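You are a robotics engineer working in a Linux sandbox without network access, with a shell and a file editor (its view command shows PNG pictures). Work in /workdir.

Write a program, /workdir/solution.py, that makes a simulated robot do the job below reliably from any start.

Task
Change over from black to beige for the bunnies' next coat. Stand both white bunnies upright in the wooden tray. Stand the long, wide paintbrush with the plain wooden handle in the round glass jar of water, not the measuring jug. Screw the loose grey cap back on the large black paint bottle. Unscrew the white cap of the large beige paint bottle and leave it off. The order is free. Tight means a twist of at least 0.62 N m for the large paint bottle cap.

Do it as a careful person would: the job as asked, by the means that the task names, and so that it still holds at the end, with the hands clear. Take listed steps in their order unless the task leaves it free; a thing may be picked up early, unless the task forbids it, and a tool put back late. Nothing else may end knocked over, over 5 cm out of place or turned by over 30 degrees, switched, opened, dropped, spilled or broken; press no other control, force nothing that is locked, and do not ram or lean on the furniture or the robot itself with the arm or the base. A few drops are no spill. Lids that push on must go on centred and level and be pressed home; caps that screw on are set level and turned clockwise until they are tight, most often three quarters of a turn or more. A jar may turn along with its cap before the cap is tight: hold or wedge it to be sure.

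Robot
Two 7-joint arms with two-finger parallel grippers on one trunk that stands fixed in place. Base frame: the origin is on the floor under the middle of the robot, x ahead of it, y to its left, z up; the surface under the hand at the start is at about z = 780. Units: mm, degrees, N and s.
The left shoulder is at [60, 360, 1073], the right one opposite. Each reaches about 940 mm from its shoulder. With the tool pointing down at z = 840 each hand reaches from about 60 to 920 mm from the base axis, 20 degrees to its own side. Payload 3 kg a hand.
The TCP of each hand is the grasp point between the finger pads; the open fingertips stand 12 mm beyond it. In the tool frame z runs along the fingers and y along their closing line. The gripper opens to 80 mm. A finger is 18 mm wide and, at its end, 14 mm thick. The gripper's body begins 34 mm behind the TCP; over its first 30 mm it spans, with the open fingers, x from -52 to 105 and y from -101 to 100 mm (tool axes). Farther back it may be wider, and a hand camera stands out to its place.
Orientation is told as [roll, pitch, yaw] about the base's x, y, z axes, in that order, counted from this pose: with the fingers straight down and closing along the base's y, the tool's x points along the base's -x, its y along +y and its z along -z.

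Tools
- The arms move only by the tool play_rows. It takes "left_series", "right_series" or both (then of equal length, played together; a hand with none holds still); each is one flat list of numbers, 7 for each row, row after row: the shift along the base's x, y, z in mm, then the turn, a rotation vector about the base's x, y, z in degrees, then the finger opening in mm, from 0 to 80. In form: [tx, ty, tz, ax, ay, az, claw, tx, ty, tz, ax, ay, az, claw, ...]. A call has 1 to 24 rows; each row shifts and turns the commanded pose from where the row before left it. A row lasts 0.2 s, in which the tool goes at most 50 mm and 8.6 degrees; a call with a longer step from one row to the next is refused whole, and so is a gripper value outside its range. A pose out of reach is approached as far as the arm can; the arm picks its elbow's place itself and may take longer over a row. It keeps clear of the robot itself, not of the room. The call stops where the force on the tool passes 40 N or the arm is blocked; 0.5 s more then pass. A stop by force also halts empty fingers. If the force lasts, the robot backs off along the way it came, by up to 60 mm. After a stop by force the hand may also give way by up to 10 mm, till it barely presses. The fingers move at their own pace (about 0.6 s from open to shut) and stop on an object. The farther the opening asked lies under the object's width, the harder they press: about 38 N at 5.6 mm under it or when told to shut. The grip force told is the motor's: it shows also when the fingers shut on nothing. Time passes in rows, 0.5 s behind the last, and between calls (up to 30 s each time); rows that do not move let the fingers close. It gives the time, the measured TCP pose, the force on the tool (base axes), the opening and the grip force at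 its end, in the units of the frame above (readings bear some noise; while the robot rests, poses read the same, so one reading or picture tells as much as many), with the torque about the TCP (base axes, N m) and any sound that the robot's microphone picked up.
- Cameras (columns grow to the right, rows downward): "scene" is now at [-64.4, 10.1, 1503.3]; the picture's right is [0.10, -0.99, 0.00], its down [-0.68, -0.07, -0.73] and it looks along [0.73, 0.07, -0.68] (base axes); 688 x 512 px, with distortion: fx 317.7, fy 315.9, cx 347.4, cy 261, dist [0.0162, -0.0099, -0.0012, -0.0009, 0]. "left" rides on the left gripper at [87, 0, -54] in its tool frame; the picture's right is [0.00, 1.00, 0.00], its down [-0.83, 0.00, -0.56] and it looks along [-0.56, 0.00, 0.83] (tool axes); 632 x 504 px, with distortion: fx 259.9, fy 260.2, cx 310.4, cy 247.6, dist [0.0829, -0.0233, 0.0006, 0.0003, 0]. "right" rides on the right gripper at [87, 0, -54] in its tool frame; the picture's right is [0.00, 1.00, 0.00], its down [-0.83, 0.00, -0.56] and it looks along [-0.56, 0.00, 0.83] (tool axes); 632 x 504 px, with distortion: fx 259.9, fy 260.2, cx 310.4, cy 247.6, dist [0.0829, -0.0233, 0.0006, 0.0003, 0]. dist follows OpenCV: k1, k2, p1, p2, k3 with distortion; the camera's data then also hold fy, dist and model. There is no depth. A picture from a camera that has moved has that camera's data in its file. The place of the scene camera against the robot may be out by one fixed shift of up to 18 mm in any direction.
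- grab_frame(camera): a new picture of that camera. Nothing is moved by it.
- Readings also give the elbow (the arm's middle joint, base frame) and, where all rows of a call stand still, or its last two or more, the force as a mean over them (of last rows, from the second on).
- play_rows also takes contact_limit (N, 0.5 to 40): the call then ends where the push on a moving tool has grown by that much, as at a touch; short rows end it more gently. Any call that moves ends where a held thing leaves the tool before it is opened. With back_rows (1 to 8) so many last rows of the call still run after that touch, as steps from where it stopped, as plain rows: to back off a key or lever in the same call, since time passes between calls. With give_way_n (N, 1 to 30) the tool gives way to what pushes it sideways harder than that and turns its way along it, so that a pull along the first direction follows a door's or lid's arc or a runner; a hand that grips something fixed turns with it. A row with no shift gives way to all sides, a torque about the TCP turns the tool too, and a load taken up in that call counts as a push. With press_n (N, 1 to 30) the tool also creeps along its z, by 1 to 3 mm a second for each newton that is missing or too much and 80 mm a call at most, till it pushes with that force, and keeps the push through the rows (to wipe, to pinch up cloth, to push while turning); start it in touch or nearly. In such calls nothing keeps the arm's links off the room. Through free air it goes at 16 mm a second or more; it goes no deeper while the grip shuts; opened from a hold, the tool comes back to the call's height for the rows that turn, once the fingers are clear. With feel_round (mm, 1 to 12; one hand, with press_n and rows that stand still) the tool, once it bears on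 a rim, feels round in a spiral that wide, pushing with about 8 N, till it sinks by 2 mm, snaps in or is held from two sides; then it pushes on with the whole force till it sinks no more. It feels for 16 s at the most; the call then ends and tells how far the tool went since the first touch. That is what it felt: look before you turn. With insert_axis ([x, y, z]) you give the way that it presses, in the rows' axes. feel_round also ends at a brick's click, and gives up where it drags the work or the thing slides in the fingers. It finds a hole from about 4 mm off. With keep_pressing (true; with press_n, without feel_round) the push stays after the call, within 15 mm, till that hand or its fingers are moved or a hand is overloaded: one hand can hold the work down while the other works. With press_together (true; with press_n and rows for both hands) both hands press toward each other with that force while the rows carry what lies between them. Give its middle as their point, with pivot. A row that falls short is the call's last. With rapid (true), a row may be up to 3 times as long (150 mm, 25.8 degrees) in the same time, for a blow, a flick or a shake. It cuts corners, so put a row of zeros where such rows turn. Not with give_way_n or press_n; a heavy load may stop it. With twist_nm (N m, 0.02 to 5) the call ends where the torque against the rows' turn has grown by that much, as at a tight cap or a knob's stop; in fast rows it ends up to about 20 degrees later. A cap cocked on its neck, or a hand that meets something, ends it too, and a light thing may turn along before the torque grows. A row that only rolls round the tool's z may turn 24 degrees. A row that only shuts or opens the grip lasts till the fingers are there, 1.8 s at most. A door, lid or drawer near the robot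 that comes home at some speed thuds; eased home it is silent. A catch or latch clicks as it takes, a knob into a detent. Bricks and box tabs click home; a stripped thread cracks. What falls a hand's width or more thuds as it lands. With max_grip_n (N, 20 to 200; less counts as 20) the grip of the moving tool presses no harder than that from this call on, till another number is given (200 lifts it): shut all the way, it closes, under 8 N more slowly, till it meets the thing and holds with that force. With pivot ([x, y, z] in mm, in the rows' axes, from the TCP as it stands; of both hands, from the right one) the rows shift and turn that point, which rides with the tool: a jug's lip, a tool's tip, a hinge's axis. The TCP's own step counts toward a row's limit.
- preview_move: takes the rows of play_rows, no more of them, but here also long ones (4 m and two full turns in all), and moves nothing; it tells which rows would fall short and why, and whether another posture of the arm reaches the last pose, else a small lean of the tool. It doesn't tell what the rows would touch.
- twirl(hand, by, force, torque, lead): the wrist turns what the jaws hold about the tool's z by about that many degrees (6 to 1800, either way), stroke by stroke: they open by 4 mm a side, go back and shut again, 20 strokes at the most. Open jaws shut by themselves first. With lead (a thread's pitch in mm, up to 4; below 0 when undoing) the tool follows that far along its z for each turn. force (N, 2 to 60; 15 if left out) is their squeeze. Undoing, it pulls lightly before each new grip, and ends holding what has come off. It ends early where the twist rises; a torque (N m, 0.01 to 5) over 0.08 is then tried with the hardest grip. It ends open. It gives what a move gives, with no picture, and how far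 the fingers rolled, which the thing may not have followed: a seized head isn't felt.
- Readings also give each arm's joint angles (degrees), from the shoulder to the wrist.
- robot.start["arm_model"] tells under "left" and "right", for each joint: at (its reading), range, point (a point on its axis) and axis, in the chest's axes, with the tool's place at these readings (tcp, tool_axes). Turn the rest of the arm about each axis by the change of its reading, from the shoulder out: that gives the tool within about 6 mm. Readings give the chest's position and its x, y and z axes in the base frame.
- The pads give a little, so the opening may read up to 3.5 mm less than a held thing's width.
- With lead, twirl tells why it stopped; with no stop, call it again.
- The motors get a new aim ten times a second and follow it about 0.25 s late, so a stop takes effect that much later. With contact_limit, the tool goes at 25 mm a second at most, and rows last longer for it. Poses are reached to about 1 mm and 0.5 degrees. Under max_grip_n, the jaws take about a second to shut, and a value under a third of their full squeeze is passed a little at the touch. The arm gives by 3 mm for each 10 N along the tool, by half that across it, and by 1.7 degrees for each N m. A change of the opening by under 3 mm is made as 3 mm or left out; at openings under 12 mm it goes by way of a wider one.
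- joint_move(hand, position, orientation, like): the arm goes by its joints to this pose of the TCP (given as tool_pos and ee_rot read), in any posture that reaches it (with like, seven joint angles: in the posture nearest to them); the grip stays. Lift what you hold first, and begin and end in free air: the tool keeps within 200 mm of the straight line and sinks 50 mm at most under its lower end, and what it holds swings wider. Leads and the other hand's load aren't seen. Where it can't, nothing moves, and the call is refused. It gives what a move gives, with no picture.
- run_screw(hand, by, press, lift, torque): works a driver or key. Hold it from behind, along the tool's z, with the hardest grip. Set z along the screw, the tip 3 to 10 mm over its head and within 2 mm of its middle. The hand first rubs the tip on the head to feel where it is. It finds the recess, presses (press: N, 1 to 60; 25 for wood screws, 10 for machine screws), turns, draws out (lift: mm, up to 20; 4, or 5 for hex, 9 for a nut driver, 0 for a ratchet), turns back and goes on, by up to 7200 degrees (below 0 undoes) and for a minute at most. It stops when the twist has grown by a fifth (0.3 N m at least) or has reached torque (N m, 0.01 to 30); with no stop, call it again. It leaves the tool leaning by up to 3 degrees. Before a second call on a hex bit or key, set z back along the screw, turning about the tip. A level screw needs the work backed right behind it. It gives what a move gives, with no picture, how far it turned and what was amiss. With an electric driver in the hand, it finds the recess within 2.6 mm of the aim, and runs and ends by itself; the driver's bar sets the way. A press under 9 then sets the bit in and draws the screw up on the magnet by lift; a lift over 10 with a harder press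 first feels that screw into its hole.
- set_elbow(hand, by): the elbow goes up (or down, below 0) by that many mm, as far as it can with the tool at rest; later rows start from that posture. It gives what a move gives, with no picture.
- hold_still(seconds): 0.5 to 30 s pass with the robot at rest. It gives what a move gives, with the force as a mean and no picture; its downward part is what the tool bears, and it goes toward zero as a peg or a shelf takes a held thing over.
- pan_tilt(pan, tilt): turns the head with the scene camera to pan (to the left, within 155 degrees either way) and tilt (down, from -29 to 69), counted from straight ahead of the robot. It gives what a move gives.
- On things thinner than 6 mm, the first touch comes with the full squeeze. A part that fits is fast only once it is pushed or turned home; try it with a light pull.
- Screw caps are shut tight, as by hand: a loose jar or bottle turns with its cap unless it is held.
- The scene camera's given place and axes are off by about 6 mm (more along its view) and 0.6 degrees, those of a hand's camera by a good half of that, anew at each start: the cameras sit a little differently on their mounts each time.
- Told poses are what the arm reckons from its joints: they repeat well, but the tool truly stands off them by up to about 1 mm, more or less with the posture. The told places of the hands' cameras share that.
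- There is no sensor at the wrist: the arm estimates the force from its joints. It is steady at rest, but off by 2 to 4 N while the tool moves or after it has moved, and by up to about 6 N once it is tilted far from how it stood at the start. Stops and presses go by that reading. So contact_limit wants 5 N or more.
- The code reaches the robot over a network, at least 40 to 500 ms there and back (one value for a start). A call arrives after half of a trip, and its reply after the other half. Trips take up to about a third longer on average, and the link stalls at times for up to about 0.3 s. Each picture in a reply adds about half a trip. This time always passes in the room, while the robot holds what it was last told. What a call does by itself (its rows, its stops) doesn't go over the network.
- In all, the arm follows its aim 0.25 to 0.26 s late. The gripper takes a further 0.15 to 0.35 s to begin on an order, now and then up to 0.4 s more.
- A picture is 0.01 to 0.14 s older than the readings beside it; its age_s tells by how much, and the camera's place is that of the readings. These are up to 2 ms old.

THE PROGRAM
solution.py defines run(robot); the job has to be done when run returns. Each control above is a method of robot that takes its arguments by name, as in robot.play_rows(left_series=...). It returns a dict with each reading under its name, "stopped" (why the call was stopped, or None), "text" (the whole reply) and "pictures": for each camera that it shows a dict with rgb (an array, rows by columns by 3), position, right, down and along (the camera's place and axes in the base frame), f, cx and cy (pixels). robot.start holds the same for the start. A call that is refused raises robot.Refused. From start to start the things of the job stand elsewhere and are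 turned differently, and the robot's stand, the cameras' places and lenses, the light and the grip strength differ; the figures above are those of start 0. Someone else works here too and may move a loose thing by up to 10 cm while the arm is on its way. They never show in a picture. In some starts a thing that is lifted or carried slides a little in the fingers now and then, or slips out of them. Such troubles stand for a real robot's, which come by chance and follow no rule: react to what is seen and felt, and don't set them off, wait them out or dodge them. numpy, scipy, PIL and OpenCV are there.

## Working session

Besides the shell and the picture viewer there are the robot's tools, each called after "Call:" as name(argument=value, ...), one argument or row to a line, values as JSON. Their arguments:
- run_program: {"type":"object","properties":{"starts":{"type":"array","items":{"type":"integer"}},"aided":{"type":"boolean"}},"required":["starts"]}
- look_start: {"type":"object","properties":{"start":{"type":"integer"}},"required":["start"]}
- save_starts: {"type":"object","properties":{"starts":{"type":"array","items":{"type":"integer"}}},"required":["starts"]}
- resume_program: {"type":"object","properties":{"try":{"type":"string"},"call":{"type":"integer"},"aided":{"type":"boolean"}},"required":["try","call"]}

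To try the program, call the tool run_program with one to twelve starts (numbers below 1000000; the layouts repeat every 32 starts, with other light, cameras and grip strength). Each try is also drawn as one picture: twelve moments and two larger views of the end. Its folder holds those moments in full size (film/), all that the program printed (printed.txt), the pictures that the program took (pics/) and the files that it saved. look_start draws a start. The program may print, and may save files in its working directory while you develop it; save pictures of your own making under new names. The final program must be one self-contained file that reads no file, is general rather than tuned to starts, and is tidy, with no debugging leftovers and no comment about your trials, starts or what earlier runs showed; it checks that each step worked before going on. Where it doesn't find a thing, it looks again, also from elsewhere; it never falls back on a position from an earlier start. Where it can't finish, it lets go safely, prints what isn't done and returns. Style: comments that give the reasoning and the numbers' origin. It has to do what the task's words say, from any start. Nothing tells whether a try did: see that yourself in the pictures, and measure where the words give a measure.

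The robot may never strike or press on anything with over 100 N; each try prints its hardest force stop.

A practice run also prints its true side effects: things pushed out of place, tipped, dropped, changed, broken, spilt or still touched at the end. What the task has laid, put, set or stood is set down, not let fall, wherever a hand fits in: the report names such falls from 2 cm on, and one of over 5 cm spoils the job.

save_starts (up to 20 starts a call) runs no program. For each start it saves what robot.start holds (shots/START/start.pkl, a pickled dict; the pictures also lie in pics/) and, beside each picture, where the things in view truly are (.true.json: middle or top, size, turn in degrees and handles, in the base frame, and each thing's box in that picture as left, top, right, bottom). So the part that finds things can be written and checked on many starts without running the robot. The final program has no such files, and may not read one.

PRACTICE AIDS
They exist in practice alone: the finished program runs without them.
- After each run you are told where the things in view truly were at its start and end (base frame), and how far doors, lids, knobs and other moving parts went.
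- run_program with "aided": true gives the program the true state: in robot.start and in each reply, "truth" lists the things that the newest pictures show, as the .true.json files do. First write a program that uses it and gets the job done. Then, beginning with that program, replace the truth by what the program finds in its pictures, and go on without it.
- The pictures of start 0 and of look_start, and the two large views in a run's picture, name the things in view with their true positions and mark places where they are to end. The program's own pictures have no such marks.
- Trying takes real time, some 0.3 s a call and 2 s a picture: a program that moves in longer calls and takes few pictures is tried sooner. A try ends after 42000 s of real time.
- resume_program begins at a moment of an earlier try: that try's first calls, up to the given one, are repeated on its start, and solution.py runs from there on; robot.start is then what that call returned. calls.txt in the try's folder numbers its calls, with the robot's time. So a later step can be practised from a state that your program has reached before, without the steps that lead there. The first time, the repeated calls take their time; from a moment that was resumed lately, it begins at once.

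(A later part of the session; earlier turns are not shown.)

```bash
cd /workdir && cat src/p3.py src/p4.py
```

```text
# ----------------------------------------------------------------------- arms

def block(*spans):
    """Points that fill a box, at most 14 mm apart."""
    return grid(*(np.linspace(a, b, int(np.ceil(abs(b - a) / 14)) + 1) for a, b in spans))


def hand_points(opening):
    """Points that fill a hand, in its tool frame. Sizes are from pictures of the other hand."""
    parts = [block((-18, 18), (-104, 104), (-34, -62)),         # palm
             block((-25, 25), (-104, 104), (-76, -145))[::3],
             ring(31, -90),                                     # flange and wrist
             *(ring(45, z, 20) for z in range(-107, -260, -25)),
             block((-52, -30), (-15, 15), (-44, -80)),          # box on the back
             block((30, 97), (-12, 12), (-46, -80)),            # camera and its bracket
             block((108, 108), (-12, 12), (-63, -80))]
    for z, thickness in ((12, 14), (0, 15), (-12, 19), (-24, 24)):
        finger = block((-9, 9), (opening / 2, opening / 2 + thickness), (z, z))
        parts += [finger, finger * [1, -1, 1]]
    return np.vstack(parts)


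class Chain:
    """An arm's kinematics, for many postures at once."""

    def __init__(self, model, chest):
        self.at, (self.low, self.high) = np.array(model["at"]), np.transpose(model["range"])
        self.low[2], self.high[2] = -60, 60     # keeps the elbow up and away from the other arm
        self.low[3] = 30                        # with its offset elbow the arm is longest at 27
        self.points, self.axes = np.add(model["point"], chest), unit(model["axis"])
        self.tcp, self.tool_axes = np.add(model["tcp"], chest), np.transpose(model["tool_axes"])

    def forward(self, angles):
        """The TCP, the tool's axes, and each joint's place and axis."""
        turned, shift, points, axes = np.eye(3)[None], np.zeros((len(angles), 3)), [], []
        for point, axis, change in zip(self.points, self.axes, (angles - self.at).T):
            points.append(turned @ point + shift)
            turned = turned @ Rotation.from_rotvec(np.outer(change, axis), degrees=True).as_matrix()
            axes.append(turned @ axis)
            shift = points[-1] - turned @ point
        return turned @ self.tcp + shift, turned @ self.tool_axes, np.stack(points, 1), np.stack(axes, 1)

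    def links(self, angles):
        """Points along the middle of the forearm and the wrist, for each posture."""
        tcp, _, joints, _ = self.forward(angles)
        return np.concatenate([np.linspace(joints[:, 3], joints[:, 5], 8, axis=1),
                               np.linspace(joints[:, 6], (joints[:, 6] + tcp) / 2, 2, axis=1)], 1)

    def solve(self, tools, angles):
        """Postures for the tool poses, and the degrees left to the nearest joint limit."""
        middle, half = (self.high + self.low) / 2, (self.high - self.low) / 2
        for left in range(30, 0, -1):
            tcp, tool_axes, points, axes = self.forward(angles)
            twist = Rotation.from_matrix(tools[:, :3, :3] @ tool_axes.transpose(0, 2, 1))
            error = np.c_[(tools[:, :3, 3] - tcp) / 300, twist.as_rotvec()]     # 300 mm to a radian
            effects = np.concatenate([np.cross(axes, tcp[:, None] - points) / 300, axes], 2)
            jacobian = effects.transpose(0, 2, 1)
            # The spare joint is used to ease away from the limits, but not in the last steps.
            ease = -0.3 * ((angles - middle) / half)[..., None] ** 5 * (left > 6)
            step = (effects @ np.linalg.solve(jacobian @ effects + 1e-3 * np.eye(6),
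                                              error[..., None] - jacobian @ ease) + ease)[..., 0]
            step /= np.maximum(1, np.abs(step).max(1, keepdims=True) / 0.4)
            angles = np.clip(angles + np.degrees(step), self.low, self.high)
        reached = np.linalg.norm(error, axis=1) < 0.01
        return angles, (half - np.abs(angles - middle)).min(1) * reached


class Load:
    """A thing in the fingers: its pose in the tool frame, and the tool pose it was taken at."""

    def __init__(self, shape, place, tool, width, opening):
        self.shape, self.origin, self.width, self.opening = shape, tool, width, opening
        self.pose = np.linalg.inv(tool) @ place

    @property
    def hulls(self):
        """A cloud of points round each of its balls, in the tool frame."""
        ways = unit(grid(*[[-1, 0, 1]] * 3))
        return [apply(self.pose, ball[:3] + ball[3] * ways) for ball in self.shape.balls]


class Arm:
    """One arm. Every move is reckoned from the measured pose, so errors do not add up."""

    def __init__(self, robot, name):
        self.robot, self.name, self.readings = robot, name, robot.start
        self.side = 1 if name == "left" else -1
        self.chain = Chain(robot.start["arm_model"][name], robot.start["chest position"])
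        self.shoulder = self.chain.points[0]
        self.parking = upright_tool([400, 500 * self.side], 1060, 0)
        self.mount, self.claw, self.load = MOUNT, OPEN, None
        self.failed = []        # tool poses that it did not get to

    def read(self, key):
        return np.array(self.readings[f"{self.name}_{key}"], float)

    @property
    def pose(self):
        axes = Rotation.from_euler("xyz", self.read("ee_rot"), degrees=True).as_matrix()
        return pose(self.read("tool_pos"), axes @ DOWN)

    @property
    def points(self):
        """The hand and its load, in the tool frame."""
        return np.vstack([hand_points(self.read("opening")), *(self.load.hulls if self.load else [])])

    @property
    def balls(self):
        """The hand and the forearm as an obstacle to the other arm."""
        hand, links = apply(self.pose, self.points), self.chain.links(self.read("joint angles")[None])[0]
        return [(*point, 8) for point in hand] + [(*point, 60) for point in links[:-1]]

    def undersides(self, angles):
        """Points under the forearm for each posture. At the wrist it juts 130 mm inwards."""
        _, _, joints, axes = self.chain.forward(angles)
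        wrist, inwards, back = joints[:, 5], -self.side * axes[:, 5], unit(joints[:, 3] - joints[:, 5])
        middles = np.stack([wrist + a * inwards + b * back
                            for a, b in ((0, 0), (45, 0), (85, 0), (70, 70), (30, 150), (0, 230))], 1)
        half_ball = np.vstack([ring(54, -15), ring(40, -40, 10), ring(15, -54, 4)])
        return (middles[:, :, None] + half_ball).reshape(len(angles), -1, 3)

    def coordinates(self, tool):
        """Place, lean and yaw of a pose; the yaw is unwrapped to what the last joint allows."""
        lean = lean_of(-tool[:3, 2])
        yaw = azimuth(turn(*lean).T @ -tool[:3, 0])
        middle = azimuth(tool[:3, 3] - self.shoulder) - 45 * self.side      # of its travel
        return np.r_[tool[:3, 3], lean, middle + (yaw - middle + 180) % 360 - 180]

    def postures(self, tools):
        """Postures with the elbow up and their joint travel left, which is nought if out of reach."""
        seeds = []
        for tool in tools:
            way = azimuth(tool[:3, 3] - self.shoulder)
            seeds.append([-self.side * way, 20, 0, 110, 0, 80,
                          self.side * (self.coordinates(tool)[6] - way)])
        angles, margins = self.chain.solve(tools, np.array(seeds))
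        # The last joint turns 164 degrees either way from -45; more would take a swung elbow.
        return angles, np.clip(164 - np.abs(np.array(seeds)[:, 6] + 45), 0, margins)

    def path(self, start, goal, step):
        """Poses from start to goal, at most step mm and 7 degrees apart (a row allows 8.6)."""
        a, b = self.coordinates(start), self.coordinates(goal)
        count = max(1, np.linalg.norm((b - a)[:3]) / step, np.linalg.norm((b - a)[3:]) / 7)
        return np.array([pose(at[:3], turn(*at[3:6]) @ turn(z=at[6]) @ DOWN)
                         for at in np.linspace(a, b, int(np.ceil(count)) + 1)])

    def play(self, rows, **limits):
        """Play rows of shift and turn; returns why they were stopped, or None."""
        for first in range(0, len(rows), 24):
            series = [float(value) for row in rows[first:first + 24] for value in (*row, self.claw)]
            self.readings = self.robot.play_rows(**{f"{self.name}_series": series}, **limits)
            if self.readings["stopped"]:
                break
        opening = self.read("opening")
        if self.load and opening < 3:
            self.load = None
            raise Trouble(f"the load slipped out of the {self.name} hand")
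        if self.load and opening < self.load.width - 5:
            self.load.width = opening
            raise Trouble(f"the load slid half out of the {self.name} hand")
        return self.readings["stopped"]

    def feel(self, goal, step, **limits):
        """Move towards a pose; returns why the move was stopped, or None."""
        path = self.path(self.pose, goal, step)
        rows = [[*(b - a)[:3, 3], *turn_between(a, b)] for a, b in zip(path, path[1:])]
        return self.play(rows + [[0] * 6] * 2, **limits)       # two still rows to settle

    def move(self, goal, step=40, **limits):
        """Move to a pose through what ought to be free air."""
        stopped = self.feel(goal, step, **limits)
        if not stopped and np.linalg.norm((self.pose - goal)[:3, 3]) > 1.5:
            stopped = self.feel(goal, step, **limits)       # rows carry over an earlier push
        off = np.linalg.norm((self.pose - goal)[:3, 3]), np.linalg.norm(turn_between(self.pose, goal))
        if stopped or off[0] > 6 or off[1] > 4:
            self.failed.append(goal)
            raise Trouble(f"the {self.name} hand did not get to its goal: {stopped or 'it fell short'}")

    def grip(self, opening):
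        """Open or shut the fingers; returns the opening that they get to."""
        self.claw, self.load = opening, None
        self.play([[0] * 6] * 4)
        return float(self.read("opening"))

    def twist(self, degrees, count, sink=0, **limits):
        """Sink, turn about the vertical, and return how far it went and why it was stopped."""
        before, rows = self.pose, np.zeros((count, 6))
        rows[0, 2], rows[:, 5] = -sink, degrees / count
        stopped = self.play(rows, **limits)
        return turn_between(before, self.pose)[2], stopped

    def swing(self, goal, like):
        """Go to a pose by the joints, in the posture nearest to the given one."""
        angles = Rotation.from_matrix(goal[:3, :3] @ DOWN).as_euler("xyz", degrees=True)
        self.readings = self.robot.joint_move(hand=self.name, position=goal[:3, 3].tolist(),
                                              orientation=angles.tolist(), like=like.tolist())

    def straighten(self):
        """Bring the spare joint back, for under rows it drifts from move to move.

        In stages of 22 degrees the tool strays by no more than 5 mm meanwhile.
        """
        tool, now = self.pose, self.read("joint angles")
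        best, margin = self.postures(tool[None])
        off = np.abs(best - now).max()
        if off > 15 and margin[0]:
            with suppress(self.robot.Refused):      # the arm then goes on as it is
                for like in np.linspace(now, best[0], int(np.ceil(off / 22)) + 1)[1:]:
                    self.swing(tool, like)

    def snap(self):
        picture = self.robot.grab_frame(camera=self.name)["pictures"][self.name]
        return View(picture, self.pose, float(self.read("opening")), self.mount,
                    self.load.hulls if self.load else ())


# ------------------------------------------------------------------- planning

HOVER = 55          # a hand comes in and leaves along its fingers for this far
STROKE = 72         # degrees of one turn of the wrist: 24 slow rows
CAP_GRIP = 924      # TCP height for turning a cap, which spans 907 to 931 when it is on
BACK = pose([0, 0, -HOVER])
FACINGS = (DOWN, turn(z=180) @ DOWN)    # the camera on one side of a grasp or on the other

# A tool pose in a thing's own frame. The fingers come in at the opening and should then
# shut to about the width. The cost is in the points that merits() gives.
Grasp = namedtuple("Grasp", "pose opening width cost")
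# A way to pick a thing up; tool is the grasp's pose in the base frame.
Choice = namedtuple("Choice", "merit arm grasp tool")


def bunny_grasps(bunny):
    """Upright: across the head, with the palm just over the ears, or else from nose to tail.

    Lying: round the body, along the axis that it has to be turned about, or else any
    way that gets it out of a corner. Where room is short, the fingers open less.
    """
    ways = []       # tool pose, width and cost
    for facing in FACINGS:
        if bunny.rest:
            rest = bunny.shape.rests[bunny.rest]
            axis = np.abs(rest[2, :2]).argmin()
            middle, yaw = apply(rest, [2, 0, 21]), azimuth(rest[:, axis]) + 90
            middle[2] = max(middle[2], 18, bunny.top - bunny.spot[2] - 31)      # fingertips, palm
            for lean in range(-60, 61, 5):
                tool = pose(middle, turn(z=yaw) @ turn(y=lean) @ facing)
                ways.append((np.linalg.inv(rest) @ tool, (54, 34)[axis], 0))
            for twist, lean, higher in product(range(-75, 91, 15), (-15, 0, 15), (2, 7)):
                tool = pose(middle + higher * UP, turn(z=yaw + twist) @ turn(y=lean) @ facing)
                ways.append((np.linalg.inv(rest) @ tool, 48, 10 + higher + abs(twist) / 6))
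            continue
        for twist, lean, roll in product((-24, -12, 0, 12, 24), range(-30, 31, 15), (-15, 0, 15)):
            tool = pose([-12, 0, 29], turn(z=twist) @ turn(y=lean) @ turn(x=roll) @ facing)
            ways.append((tool, 26, abs(twist) / 6 + abs(lean) / 6 + abs(roll) / 3))
        # The tail is 14 mm lower than the nose; level fingers would wedge it against the bench.
        for lean in range(-30, 31, 15):
            tool = pose([2, 0, 27], turn(y=14) @ turn(z=90) @ turn(y=lean) @ facing)
            ways.append((tool, 56, 18 + abs(lean) / 6))
    return [Grasp(tool, min(OPEN, width + slack), width, cost + extra)
            for tool, width, cost in ways for slack, extra in ((30, 0), (14, 10))]


def cap_grasps(cap):
    """Across the wall, the fingertips 4 mm above the bench or past the middle of a cap on its side.

    The cap may sit a little off the middle of the 18 mm wide pads. To tip a fallen
    one by a quarter turn, the hand leans by half of that towards its top.
    """
    unrest, height = np.linalg.inv(cap.shape.rests[cap.rest]), 27 if cap.rest == 1 else 16
    grasps, most = [], 60 if cap.rest else 30
    for facing, lean, aside in product(FACINGS, range(-most, most + 1, 6), (-4, 0, 4)):
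        tool = pose([aside, 0, height + abs(lean) / 15], turn(y=lean) @ facing)
        cost = abs(aside - 4) / 4 + abs(lean - 48) / 12 if cap.rest else abs(aside) + abs(lean) / 2
        grasps.append(Grasp(unrest @ tool, 72, 51, cost))
    return grasps


def brush_grasps(_):
    """On the handle, best 165 mm from the tip and so well out of the jar, the camera to its end."""
    return [Grasp(pose([Brush.TIP - reach, 0, 13.5 + abs(lean) / 10], turn(y=lean) @ DOWN), 36,
                  np.interp(reach, [110, 190, 245], [10, 7.5, 4.7]), abs(reach - 165) / 6 + abs(lean) / 3)
            for reach, lean in product(range(65, 246, 10), range(-30, 31, 15))]


def holding_pose(bottle, way):
    """A hand round a bottle's waist, coming from that azimuth with its camera underneath.

    At this height and 20 degrees of dip the camera clears the bench and the palm
    clears the other hand's fingers by about 10 mm each. The TCP stays 5 mm short
    of the axis to keep the palm off the bottle.
    """
    axes = turn(z=way + 180) @ turn(y=-70) @ DOWN
    return pose(bottle.spot + 5 * heading(way) + 93 * UP, axes)


def tray_places(tray, others):
    """Upright poses on the tray's floor, best off its middle so that two bunnies fit."""
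    places = []
    for along, across in product((-90, -60, -30, 30, 60, 90), (-16, 0, 16)):
        spot = apply(tray.pose, [along, across, Tray.FLOOR])
        if all(np.linalg.norm((spot - other.spot)[:2]) > 75 for other in others):
            cost = abs(abs(along) - 60) / 10 + abs(across) / 4
            places += [(pose(spot, turn(z=yaw)), cost) for yaw in range(0, 360, 30)]
    return places


def jar_places(jar):
    """Poses of the brush in the jar, its tip at the foot of the wall.

    It comes to rest on the far lip 34 degrees from the vertical; a little steeper
    keeps it off the lip until it is let go.
    """
    return [(pose(jar.spot, turn(z=way)) @ Brush.standing([26, 0, 8], slope), (66 - slope) / 2)
            for way, slope in product(range(0, 360, 10), (60, 66))]


def spare_places(thing, bench, room, arms):
    """Poses for a thing on bare bench, the nearer to where it is now the better.

    The front of the bench is preferred: farther back lies paper, which looks bare
    but is dragged along by opening fingers.
    """
    spots = np.insert(bench.spots(25), 2, TABLE, axis=1)
    bare = (bench.inset > 60) & (cv2.erode(bench.bare, disc(36)) > 0)
    roomy = room.gaps(np.array([pose(at) for at in spots]), ring(40, 2)) > 12
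    spots = spots[bare[cell_of(spots)] & roomy]
    costs = np.linalg.norm(spots - thing.spot, axis=1) / 25 + 20 * (spots[:, 0] > bench.front + 215)
    chosen = []
    for i in np.argsort(costs):
        if len(chosen) < 24 and all(np.linalg.norm(spots[i] - spots[k]) > 45 for k in chosen):
            chosen.append(i)
    footings = [(pose(spots[i], turn(z=yaw)), costs[i]) for i in chosen for yaw in range(0, 360, 30)]
    if thing.rest and isinstance(thing.shape, Bunny):
        return righting_places(thing, footings, room, arms)
    if thing.rest and isinstance(thing.shape, Cap):
        return tipping_places(thing, footings, room, arms)
    under = thing.shape.balls[:, :3] * [1, 1, 0] + 9 * UP
    gaps = room.gaps(np.array([place for place, _ in footings]), under)
    return [(place, cost) for (place, cost), gap in zip(footings, gaps)
            if gap > 12 and bench.inset[cell_of(apply(place, under))].min() > 20]


def halfway_places(footings, rest, onward, room, arms):
    """Poses for a thing still lying, the better the more room they leave for an onward grasp."""
    lying = np.array([footing for footing, _ in footings]) @ rest
    best = np.max([merits(arm, lying @ tool, OPEN, room) for arm in arms for tool in onward], 0)
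    return [(place, cost + 30 - max(merit, -60)) for place, (_, cost), merit in zip(lying, footings, best)]


def righting_places(bunny, footings, room, arms):
    """Poses for a lying bunny on the footings.

    It has to turn by more than the hand can lean without touching the bench, so it
    is set down up to 25 degrees short of upright: it rocks onto its base from 34.
    Failing that it is laid where a hand can lean far over its ears to take it anew.
    """
    hinge, rest = unit(np.cross(bunny.pose[2, :3], UP)), bunny.shape.rests[bunny.rest]
    places = [(footing @ pose(17 * np.sin(np.radians(tilt)) * UP, turn(*tilt * hinge)), cost + tilt / 2)
              for footing, cost in footings for tilt in (15, 20, 25)]
    leaning = [grasp.pose for grasp in bunny_grasps(bunny) if not grasp.cost
               and abs(lean_of(-(rest @ grasp.pose)[:3, 2]) @ rest[:3, :3] @ hinge - 50) < 2.5]
    return places + halfway_places(footings, rest, leaning, room, arms)


def tipping_places(cap, footings, room, arms):
    """Poses for a fallen cap. From upside down it goes onto its side, from there onto its rim.

    Onto its rim it settles from a tilt; on its side it has to be set square.
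    """
    side = Cap.tipped(90)
    leaning = [np.linalg.inv(side) @ pose(30 * UP, turn(y=48) @ facing) for facing in FACINGS]
    places = [(footing @ Cap.tipped(tilt), cost + tilt / 3)
              for footing, cost in footings for tilt in (0, 12, 24) if cap.rest == 1]
    return places + halfway_places(footings, side, leaning, room, arms)


def merits(arm, tools, opening, room):
    """Points for each tool pose: for room round the hand and forearm, and for joint travel left.

    A pose that touches something or is nearly out of reach gets minus infinity;
    one with all the room that counts gets nought.
    """
    hand = hand_points(opening)
    gaps, merit = room.gaps(tools, np.vstack([hand, apply(BACK, hand)])), np.full(len(tools), -np.inf)
    free = np.flatnonzero(gaps)
    if len(free):
        aloft = tools[free] @ BACK
        aloft[:, 2, 3] = 1010       # where the hand passes above the bottles
        angles, margins = arm.postures(tools[free])
        margins = np.minimum(margins, arm.postures(aloft)[1] + 5)
        gaps = np.minimum(gaps[free], room.gaps_at(arm.undersides(angles)))
        points = 96 / Room.GAPS[-1] - 96 / np.maximum(gaps, 1) + np.minimum(margins - 25, 0) / 2
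        merit[free] = np.where((margins > 8) & (gaps > 0), points, -np.inf)
    for failed in arm.failed:
        merit -= 15 * (np.linalg.norm((tools - failed)[:, :3] * [150, 150, 1, 1], axis=(1, 2)) < 70)
    return merit - np.maximum(0, -arm.side * tools[:, 1, 3]) / 15      # each arm to its own side


def best_place(arm, places, held, opening, room):
    """The best of places (poses and costs) for a thing held so: its merit and the tool pose."""
    tools = np.array([place for place, _ in places]) @ np.linalg.inv(held)
    merit = merits(arm, tools, opening, room) - [cost for _, cost in places]
    return merit.max(), tools[merit.argmax()]


def choices(arms, thing, grasps, room):
    """A Choice for each arm and grasp, best first."""
    spun, found = thing.pose @ np.array([pose(axes=turn(z=spin)) for spin in thing.shape.spins]), []
    for arm, opening in product(arms, {grasp.opening for grasp in grasps}):
        alike = [grasp for grasp in grasps if grasp.opening == opening]
        tools = np.array([spun @ grasp.pose for grasp in alike])
        table = merits(arm, np.vstack(tools), opening, room).reshape(len(alike), -1)
        found += [Choice(row.max() - grasp.cost, arm, grasp, poses[row.argmax()])
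                  for row, grasp, poses in zip(table, alike, tools)]
    return sorted(found, key=lambda choice: -choice.merit)


def best_transfer(ranked, places, room):
    """The one of the ranked choices that does best at both ends, with its merit for both."""
    best, good = Choice(-np.inf, None, None, None), 0
    cheapest = min((cost for _, cost in places), default=np.inf)
    for merit, arm, grasp, tool in ranked[:80]:
        if merit - cheapest <= best.merit + 2 or good == 12:
            break
        placing = best_place(arm, places, np.linalg.inv(grasp.pose), grasp.opening, room)[0]
        good += placing > -15
        if merit + placing > best.merit:
            best = Choice(merit + placing, arm, grasp, tool)
    return best


def best_hold(arms, bottle, cap, room):
    """The arm that holds a bottle, the arm that turns its cap, and the holder's azimuth.

    If the cap lies on the bench, the turner has to fetch it past the holder.
    """
    best, choice = -np.inf, None
    for holder, turner in (arms, arms[::-1]):
        ways = holder.side * np.arange(15, 181, 7.5)
        holding = np.array([holding_pose(bottle, way) for way in ways])
        turning = [np.array([upright_tool(bottle.spot, CAP_GRIP, way + end) for way in ways])
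                   for end in (-STROKE / 2, STROKE / 2)]
        merit = np.min([merits(holder, holding, OPEN, room)]
                       + [merits(turner, tools, OPEN, room) for tools in turning], 0)
        merit -= np.abs(np.abs(ways) - 85) / 8      # straight from the side is the easiest way in
        links = holder.chain.links(holder.postures(holding)[0])
        if cap:
            turning.append(upright_tool(cap.spot, 800, azimuth(cap.spot - turner.shoulder))[None])
            near = [np.linalg.norm((apply(tool, hand_points(OPEN)) - cap.spot)[:, :2], axis=1).min()
                    for tool in holding]
            merit -= np.maximum(0, np.subtract(150, near)) / 3
        for tools in turning:
            others = turner.chain.links(turner.postures(tools)[0])
            between = np.linalg.norm(links[:, :, None] - others[:, None], axis=3).min((1, 2))
            merit -= np.maximum(0, 170 - between) / 2       # links are some 120 mm thick
        if merit.max() > best:
            best, choice = merit.max(), (holder, turner, ways[merit.argmax()])
    if choice is None:
        raise Trouble("there is no room to hold the bottle")
    return choice
```

```bash
cd /workdir && sed -n 1,300p src/p5.py
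```

```text
# -------------------------------------------------------------------- the job

KINDS = {"tray": [TRAY], "jar": [JAR], "brush": [BRUSH], "grey cap": GREY_CAPS, "white cap": WHITE_CAPS,
         "black bottle": [BLACK_OPEN, BLACK_CAPPED], "beige bottle": [BEIGE_CAPPED, BEIGE_OPEN],
         "first bunny": [BUNNY], "second bunny": [BUNNY]}
BUNNIES = ("first bunny", "second bunny")
# What a dropped thing may look like when it has come to lean on another.
PROPPED = {"brush": PROPPED_BRUSHES, **dict.fromkeys(BUNNIES, [PROPPED_BUNNY])}
TIGHT = 0.9     # N m: the 0.62 asked for and twice the scatter of the torque reading
TRIES = 6       # how often a step is begun before it is given up
# Places and yaws from which the left hand surveys the bench; the right one mirrors them.
# The last looks across, to show the labels of bottles that the others see from straight above.
OUTLOOKS = [(400, 500, 1060, 15), (400, 170, 1060, 0), (640, 170, 1060, 0), (380, 70, 1130, -70)]


class Job:
    def __init__(self, robot):
        self.arms = [Arm(robot, "left"), Arm(robot, "right")]
        self.things = {}        # the latest sighting of each thing that is not in a hand
        self.leads = {}         # other places to look for it
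        self.cap_fell = None    # the spot near which the white cap was lost, if it was
        self.bench, self.surveys = None, 0
        self.set_down = []      # where bunnies have been set in the tray
        self.holder = None      # the arm that holds a bottle
        self.screwed, self.tight = 0, False     # how far the grey cap has been turned

    # ------------------------------------------------------------- looking

    def floor(self, spots):
        """Height of what a thing would stand on at these spots."""
        heights = np.full(len(spots), TABLE)
        if "tray" in self.things:
            inside = np.abs(apply(np.linalg.inv(self.things["tray"].pose), np.c_[spots, heights]))
            heights += Tray.FLOOR * (inside[:, :2] < [140, 65]).all(1)
        return heights

    def find(self, name, views, around=None, reach=125, kinds=KINDS):
        """Sightings of a thing in the views, best first."""
        found = []
        for shape in kinds.get(name, []):
            carried = isinstance(shape, (Bunny, Cap, Brush))
            floor = self.floor if carried else lambda spots: np.full(len(spots), TABLE)
            spots = self.bench.spots(shape.pitch, around, reach)
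            found += search(shape, views, spots, floor, 8 if around is None or reach > 125 else 4)
        for view in views:
            view.maps.clear()       # they are large, and the next thing needs others
        twins = [self.things[other] for other in BUNNIES
                 if name in BUNNIES and other != name and other in self.things]
        return sorted((one for one in found if all(one.gap(twin) > 30 for twin in twins)),
                      key=lambda one: -one.score)

    def survey(self):
        """Look over the whole bench, from somewhat different angles each time."""
        views, swing = [], (0, 20, -20)[self.surveys % 3]
        if self.bench:
            self.clear_hands()
        for arm in self.arms:
            arm.move(arm.parking)
            arm.straighten()
        for arm in self.arms:
            own = []
            for x, y, z, yaw in OUTLOOKS:
                arm.move(pose([x, y * arm.side, z], turn(z=(yaw + swing) * arm.side) @ turn(y=10) @ DOWN))
                own.append(arm.snap())
            arm.move(arm.parking)
            if not self.surveys:
                arm.mount = calibrate_mount(own)
                for view in own:
                    view.mount = arm.mount
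            views += own
        self.bench, self.surveys = Bench(views), self.surveys + 1
        sought = [name for name in KINDS if name != "white cap" or self.cap_fell is not None]
        earlier = {name: [self.things.pop(name)] for name in sought if name in self.things}
        for name in sought:
            # White things are many, so a dropped white cap is sought only round where it fell.
            found = self.find(name, views, self.cap_fell if name == "white cap" else None, 350)
            self.leads[name] = earlier.get(name, []) + found
            if found and (found[0].sure or name in BUNNIES):
                self.things[name] = found[0]
        self.bench.note_clutter(self.things.values())

    def close_views(self, thing, arm):
        """Three pictures of a thing from just above it, from different sides."""
        line = (thing.spot - arm.shoulder) * [1, 1, 0]
        over = arm.shoulder + unit(line) * np.clip(np.linalg.norm(line), 340, 760)     # in easy reach
        height = max(970, thing.top + 70)
        views = []
        for yaw in azimuth(line) + np.array([-55, 0, 55]):
            tool = upright_tool(over - 20 * heading(yaw), height, yaw)
            self.travel(arm, self.lowest_clear(arm, tool, tool, height)[0])
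            views.append(arm.snap())
        return views

    def make_out(self, name, views, around):
        """Sure sightings in close views. If none fits well, a propped one may fit clearly better."""
        found = [one for one in self.find(name, views, around) if one.sure]
        fit = max((one.edges for one in found), default=0.4)
        if fit < 0.6:
            found = [one for one in self.find(name, views, around, kinds=PROPPED)
                     if one.sure and one.edges > fit + 0.1] + found
        return found

    def inspect(self, name, arm=None):
        """Look at a thing from close by; if it is not there, follow the other leads."""
        leads, tried = ([self.things[name]] if name in self.things else []) + self.leads[name], []
        while leads and len(tried) < 4:
            lead = leads.pop(0)
            if any(lead.gap(other) < 30 for other in tried):
                continue
            tried.append(lead)
            free = [one for one in self.arms if one is not self.holder]
            looker = arm or min(free, key=lambda one: np.linalg.norm(one.shoulder - lead.spot))
            found = self.make_out(name, self.close_views(lead, looker), lead.spot)
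            near = [one for one in found if one.gap(lead) < 40 and one.score > found[0].score - 0.3]
            if near:
                self.things[name] = near[0]
                return near[0]
            leads = found[:1] + leads
        self.things.pop(name, None)
        raise Trouble(f"the {name} was not found")

    def still_there(self, name, arm):
        """Whether a picture from where the hand is now shows the thing where it was."""
        views, before = [arm.snap()], self.things[name]
        now, shape = polish(before, views), before.shape
        rivals = [one for one in self.find(name, views, before.spot)
                  if one.gap(before) > shape.play and one.edges > now.edges and one.score > now.score]
        return now.gap(before) < shape.play and now.edges > shape.least[1] and not rivals

    # -------------------------------------------------------------- moving

    def room(self, *without):
        """The room that the things, but for the named ones, and the holding arm leave."""
        others = [thing for name, thing in self.things.items() if name not in without]
        others += [self.holder] if self.holder else []
        return Room(np.maximum(height_map(others), self.bench.clutter))

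    def lowest_clear(self, arm, start, goal, lowest):
        """Both poses raised to the lowest level at which the way between them is clear.

        A load is carried low, so that it falls little if it slips. An empty hand
        passes above the bottles, wherever someone may have put them.
        """
        room, points = self.room(), arm.points
        bottom = TABLE + (CLUTTER_HEIGHT + 10 if arm.load else 165)
        for level in range(int(lowest), 1120, 12):
            ends = [raised(end, max(0, level - end[2, 3])) for end in (start, goal)]
            path = arm.path(*ends, 15)
            if (path[:, 2, :3] @ points.T + path[:, 2, 3:]).min() > bottom and room.gaps(path, points).min() >= 18:
                break
        return ends

    def travel(self, arm, goal):
        """Up, across and straight down to a pose, the other arm being out of the way."""
        for other in self.arms:
            if other not in (arm, self.holder) and apart(other.pose, other.parking) > 20:
                self.travel_alone(other, other.parking)
        self.travel_alone(arm, goal)

    def travel_alone(self, arm, goal):
        start, end = self.lowest_clear(arm, arm.pose, goal, 830)
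        step = 25 if arm.load else 40
        if start[2, 3] > arm.pose[2, 3] + 1:
            arm.move(start, step)
        arm.move(end, step)
        arm.straighten()
        if end[2, 3] > goal[2, 3] + 1:
            arm.move(goal, step, contact_limit=10)

    def approach(self, name, plan):
        """Go to the pose that plan() gives, and plan anew if the thing has been moved meanwhile."""
        misled = False      # whether the single picture has proved wrong against three
        for _ in range(4):
            arm, tool, choice = plan()
            self.travel(arm, tool)
            if misled or self.still_there(name, arm):
                return arm, choice
            before = self.things[name]
            misled = self.inspect(name, arm).gap(before) < before.shape.play
        raise Trouble(f"the {name} is not where it seemed to be")

    def pick(self, name, grasps, places, arms):
        """Pick a thing up so that it can be put at one of the places; returns the arm.

        Where that is too cramped or too far, or the thing has fallen over, it is
        set down on bare bench instead, and None is returned.
        """
        def plan():
            thing, room = self.things[name], self.room(name)
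            ranked = choices(arms, thing, grasps(thing), room)
            best = direct = best_transfer(ranked, [] if thing.rest else places(), room)
            if direct.merit < -40:
                aside = best_transfer(ranked, spare_places(thing, self.bench, room, arms), room)
                best = direct if direct.merit > aside.merit - 15 else aside
            if best.arm is None:
                raise Trouble(f"there is no room to grasp the {name}")
            best.arm.grip(best.grasp.opening)
            return best.arm, best.tool @ BACK, (best.grasp, best.tool, best is direct)

        arm, (grasp, tool, direct) = self.approach(name, plan)
        arm.move(tool, 5, contact_limit=8)
        width = arm.grip(0)
        if abs(width - grasp.width) > 2 + 0.25 * grasp.width:
            raise Trouble(f"the {name} is not in the fingers as it should be")
        thing = self.things.pop(name)
        arm.load = Load(thing.shape, tool @ np.linalg.inv(grasp.pose), arm.pose, width, grasp.opening)
        arm.move(raised(arm.pose, 25), 6)
        if name in BUNNIES:
            self.shed_paper(arm)
        if direct:
            return arm
        self.put_aside(arm, name, thing)
        self.inspect(name)
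        return None

    def shed_paper(self, arm):
        """Twist a bunny both ways just above the bench, as far as there is room.

        A corner of the sheet that it stood on may be caught in its base. The sheet
        follows a lift or a pull, but not a twist of 30 degrees or more.
        """
        room, start = self.room(), arm.pose
        middle = apply(start @ arm.load.pose, 25 * UP)
        for sense in (-1, 1):
            for angle in (45, 30, 15):
                goal = pose(middle, turn(z=sense * angle)) @ pose(-middle) @ start
                path = arm.path(arm.pose, goal, 6)
                if room.gaps(path, arm.points).all() and merits(arm, path, OPEN, room).min() > -np.inf:
                    arm.move(goal, 6)
                    break

    def fetch(self, name, grasps, places, arms):
        """Pick a thing up, after righting or moving it if need be; returns the arm."""
        for _ in range(4):
            arm = self.pick(name, grasps, places, arms)
            if arm:
                return arm
        raise Trouble(f"no good hold on the {name} was found")

    def upright_cap(self, name):
        """Look at a loose cap, and turn it back onto its rim if it has fallen otherwise."""
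        self.inspect(name)
        for _ in range(5):
            if not self.things[name].rest:
                return self.things[name]
            self.pick(name, cap_grasps, list, self.arms)
        raise Trouble(f"the {name} could not be turned upright")

    def place_for(self, arm, places):
        """The tool pose that puts the load at the best of the places.

        The hold is never quite the planned one, so 2 mm of height are granted if need be.
        """
        for slack in (0, 2):
            merit, tool = best_place(arm, [(raised(place, slack), cost) for place, cost in places],
                                     arm.load.pose, arm.load.opening, self.room())
            if merit > -np.inf:
                return raised(tool, -slack)
        raise Trouble("there is no room to set the load down")

    def lower(self, arm, tool, early):
        """Lower the load until it touches, which may be at most so many mm above the pose."""
        touched = arm.feel(raised(tool, -12), 1.6, contact_limit=6)
        if not touched or arm.pose[2, 3] > tool[2, 3] + early:
            raise Trouble("the load did not touch down where it should")

    def let_go(self, arm, name):
        """Open, note where the thing has been left, and draw back along the fingers."""
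        load = arm.load
        left = arm.pose @ load.pose
        rest = int(np.argmax([way[2, :3] @ left[2, :3] for way in load.shape.rests]))
        footing = left @ np.linalg.inv(load.shape.rests[rest])
        spot = [*footing[:2, 3], self.floor(footing[None, :2, 3])[0]]
        self.things[name] = Sighting(load.shape, spot, azimuth(footing[:, 0]), rest)
        arm.grip(load.opening)
        arm.move(arm.pose @ BACK, 12)

    def put_aside(self, arm, name, thing):
        """Set the load down on bare bench near where the thing was."""
        tool = self.place_for(arm, spare_places(thing, self.bench, self.room(), self.arms))
        self.travel(arm, raised(tool, 32))
        self.lower(arm, tool, 30)
        self.let_go(arm, name)

    def retire(self, arm):
        """Put back what an arm holds, open its fingers and park it."""
        if arm.load:
            origin = arm.load.origin
            if apart(arm.pose, origin) > 5:
                self.travel_alone(arm, raised(origin, 32))
            arm.feel(raised(origin, -10), 1.6, contact_limit=6)
        if arm.pose[2, 3] < 965:
            arm.grip(min(OPEN, arm.read("opening") + 30))
            arm.feel(arm.pose @ BACK, 12)
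        self.holder = None if arm is self.holder else self.holder
        try:
            self.travel_alone(arm, arm.parking)
        except Trouble:     # a joint is at its limit; high up there is room to swing the arm round
```

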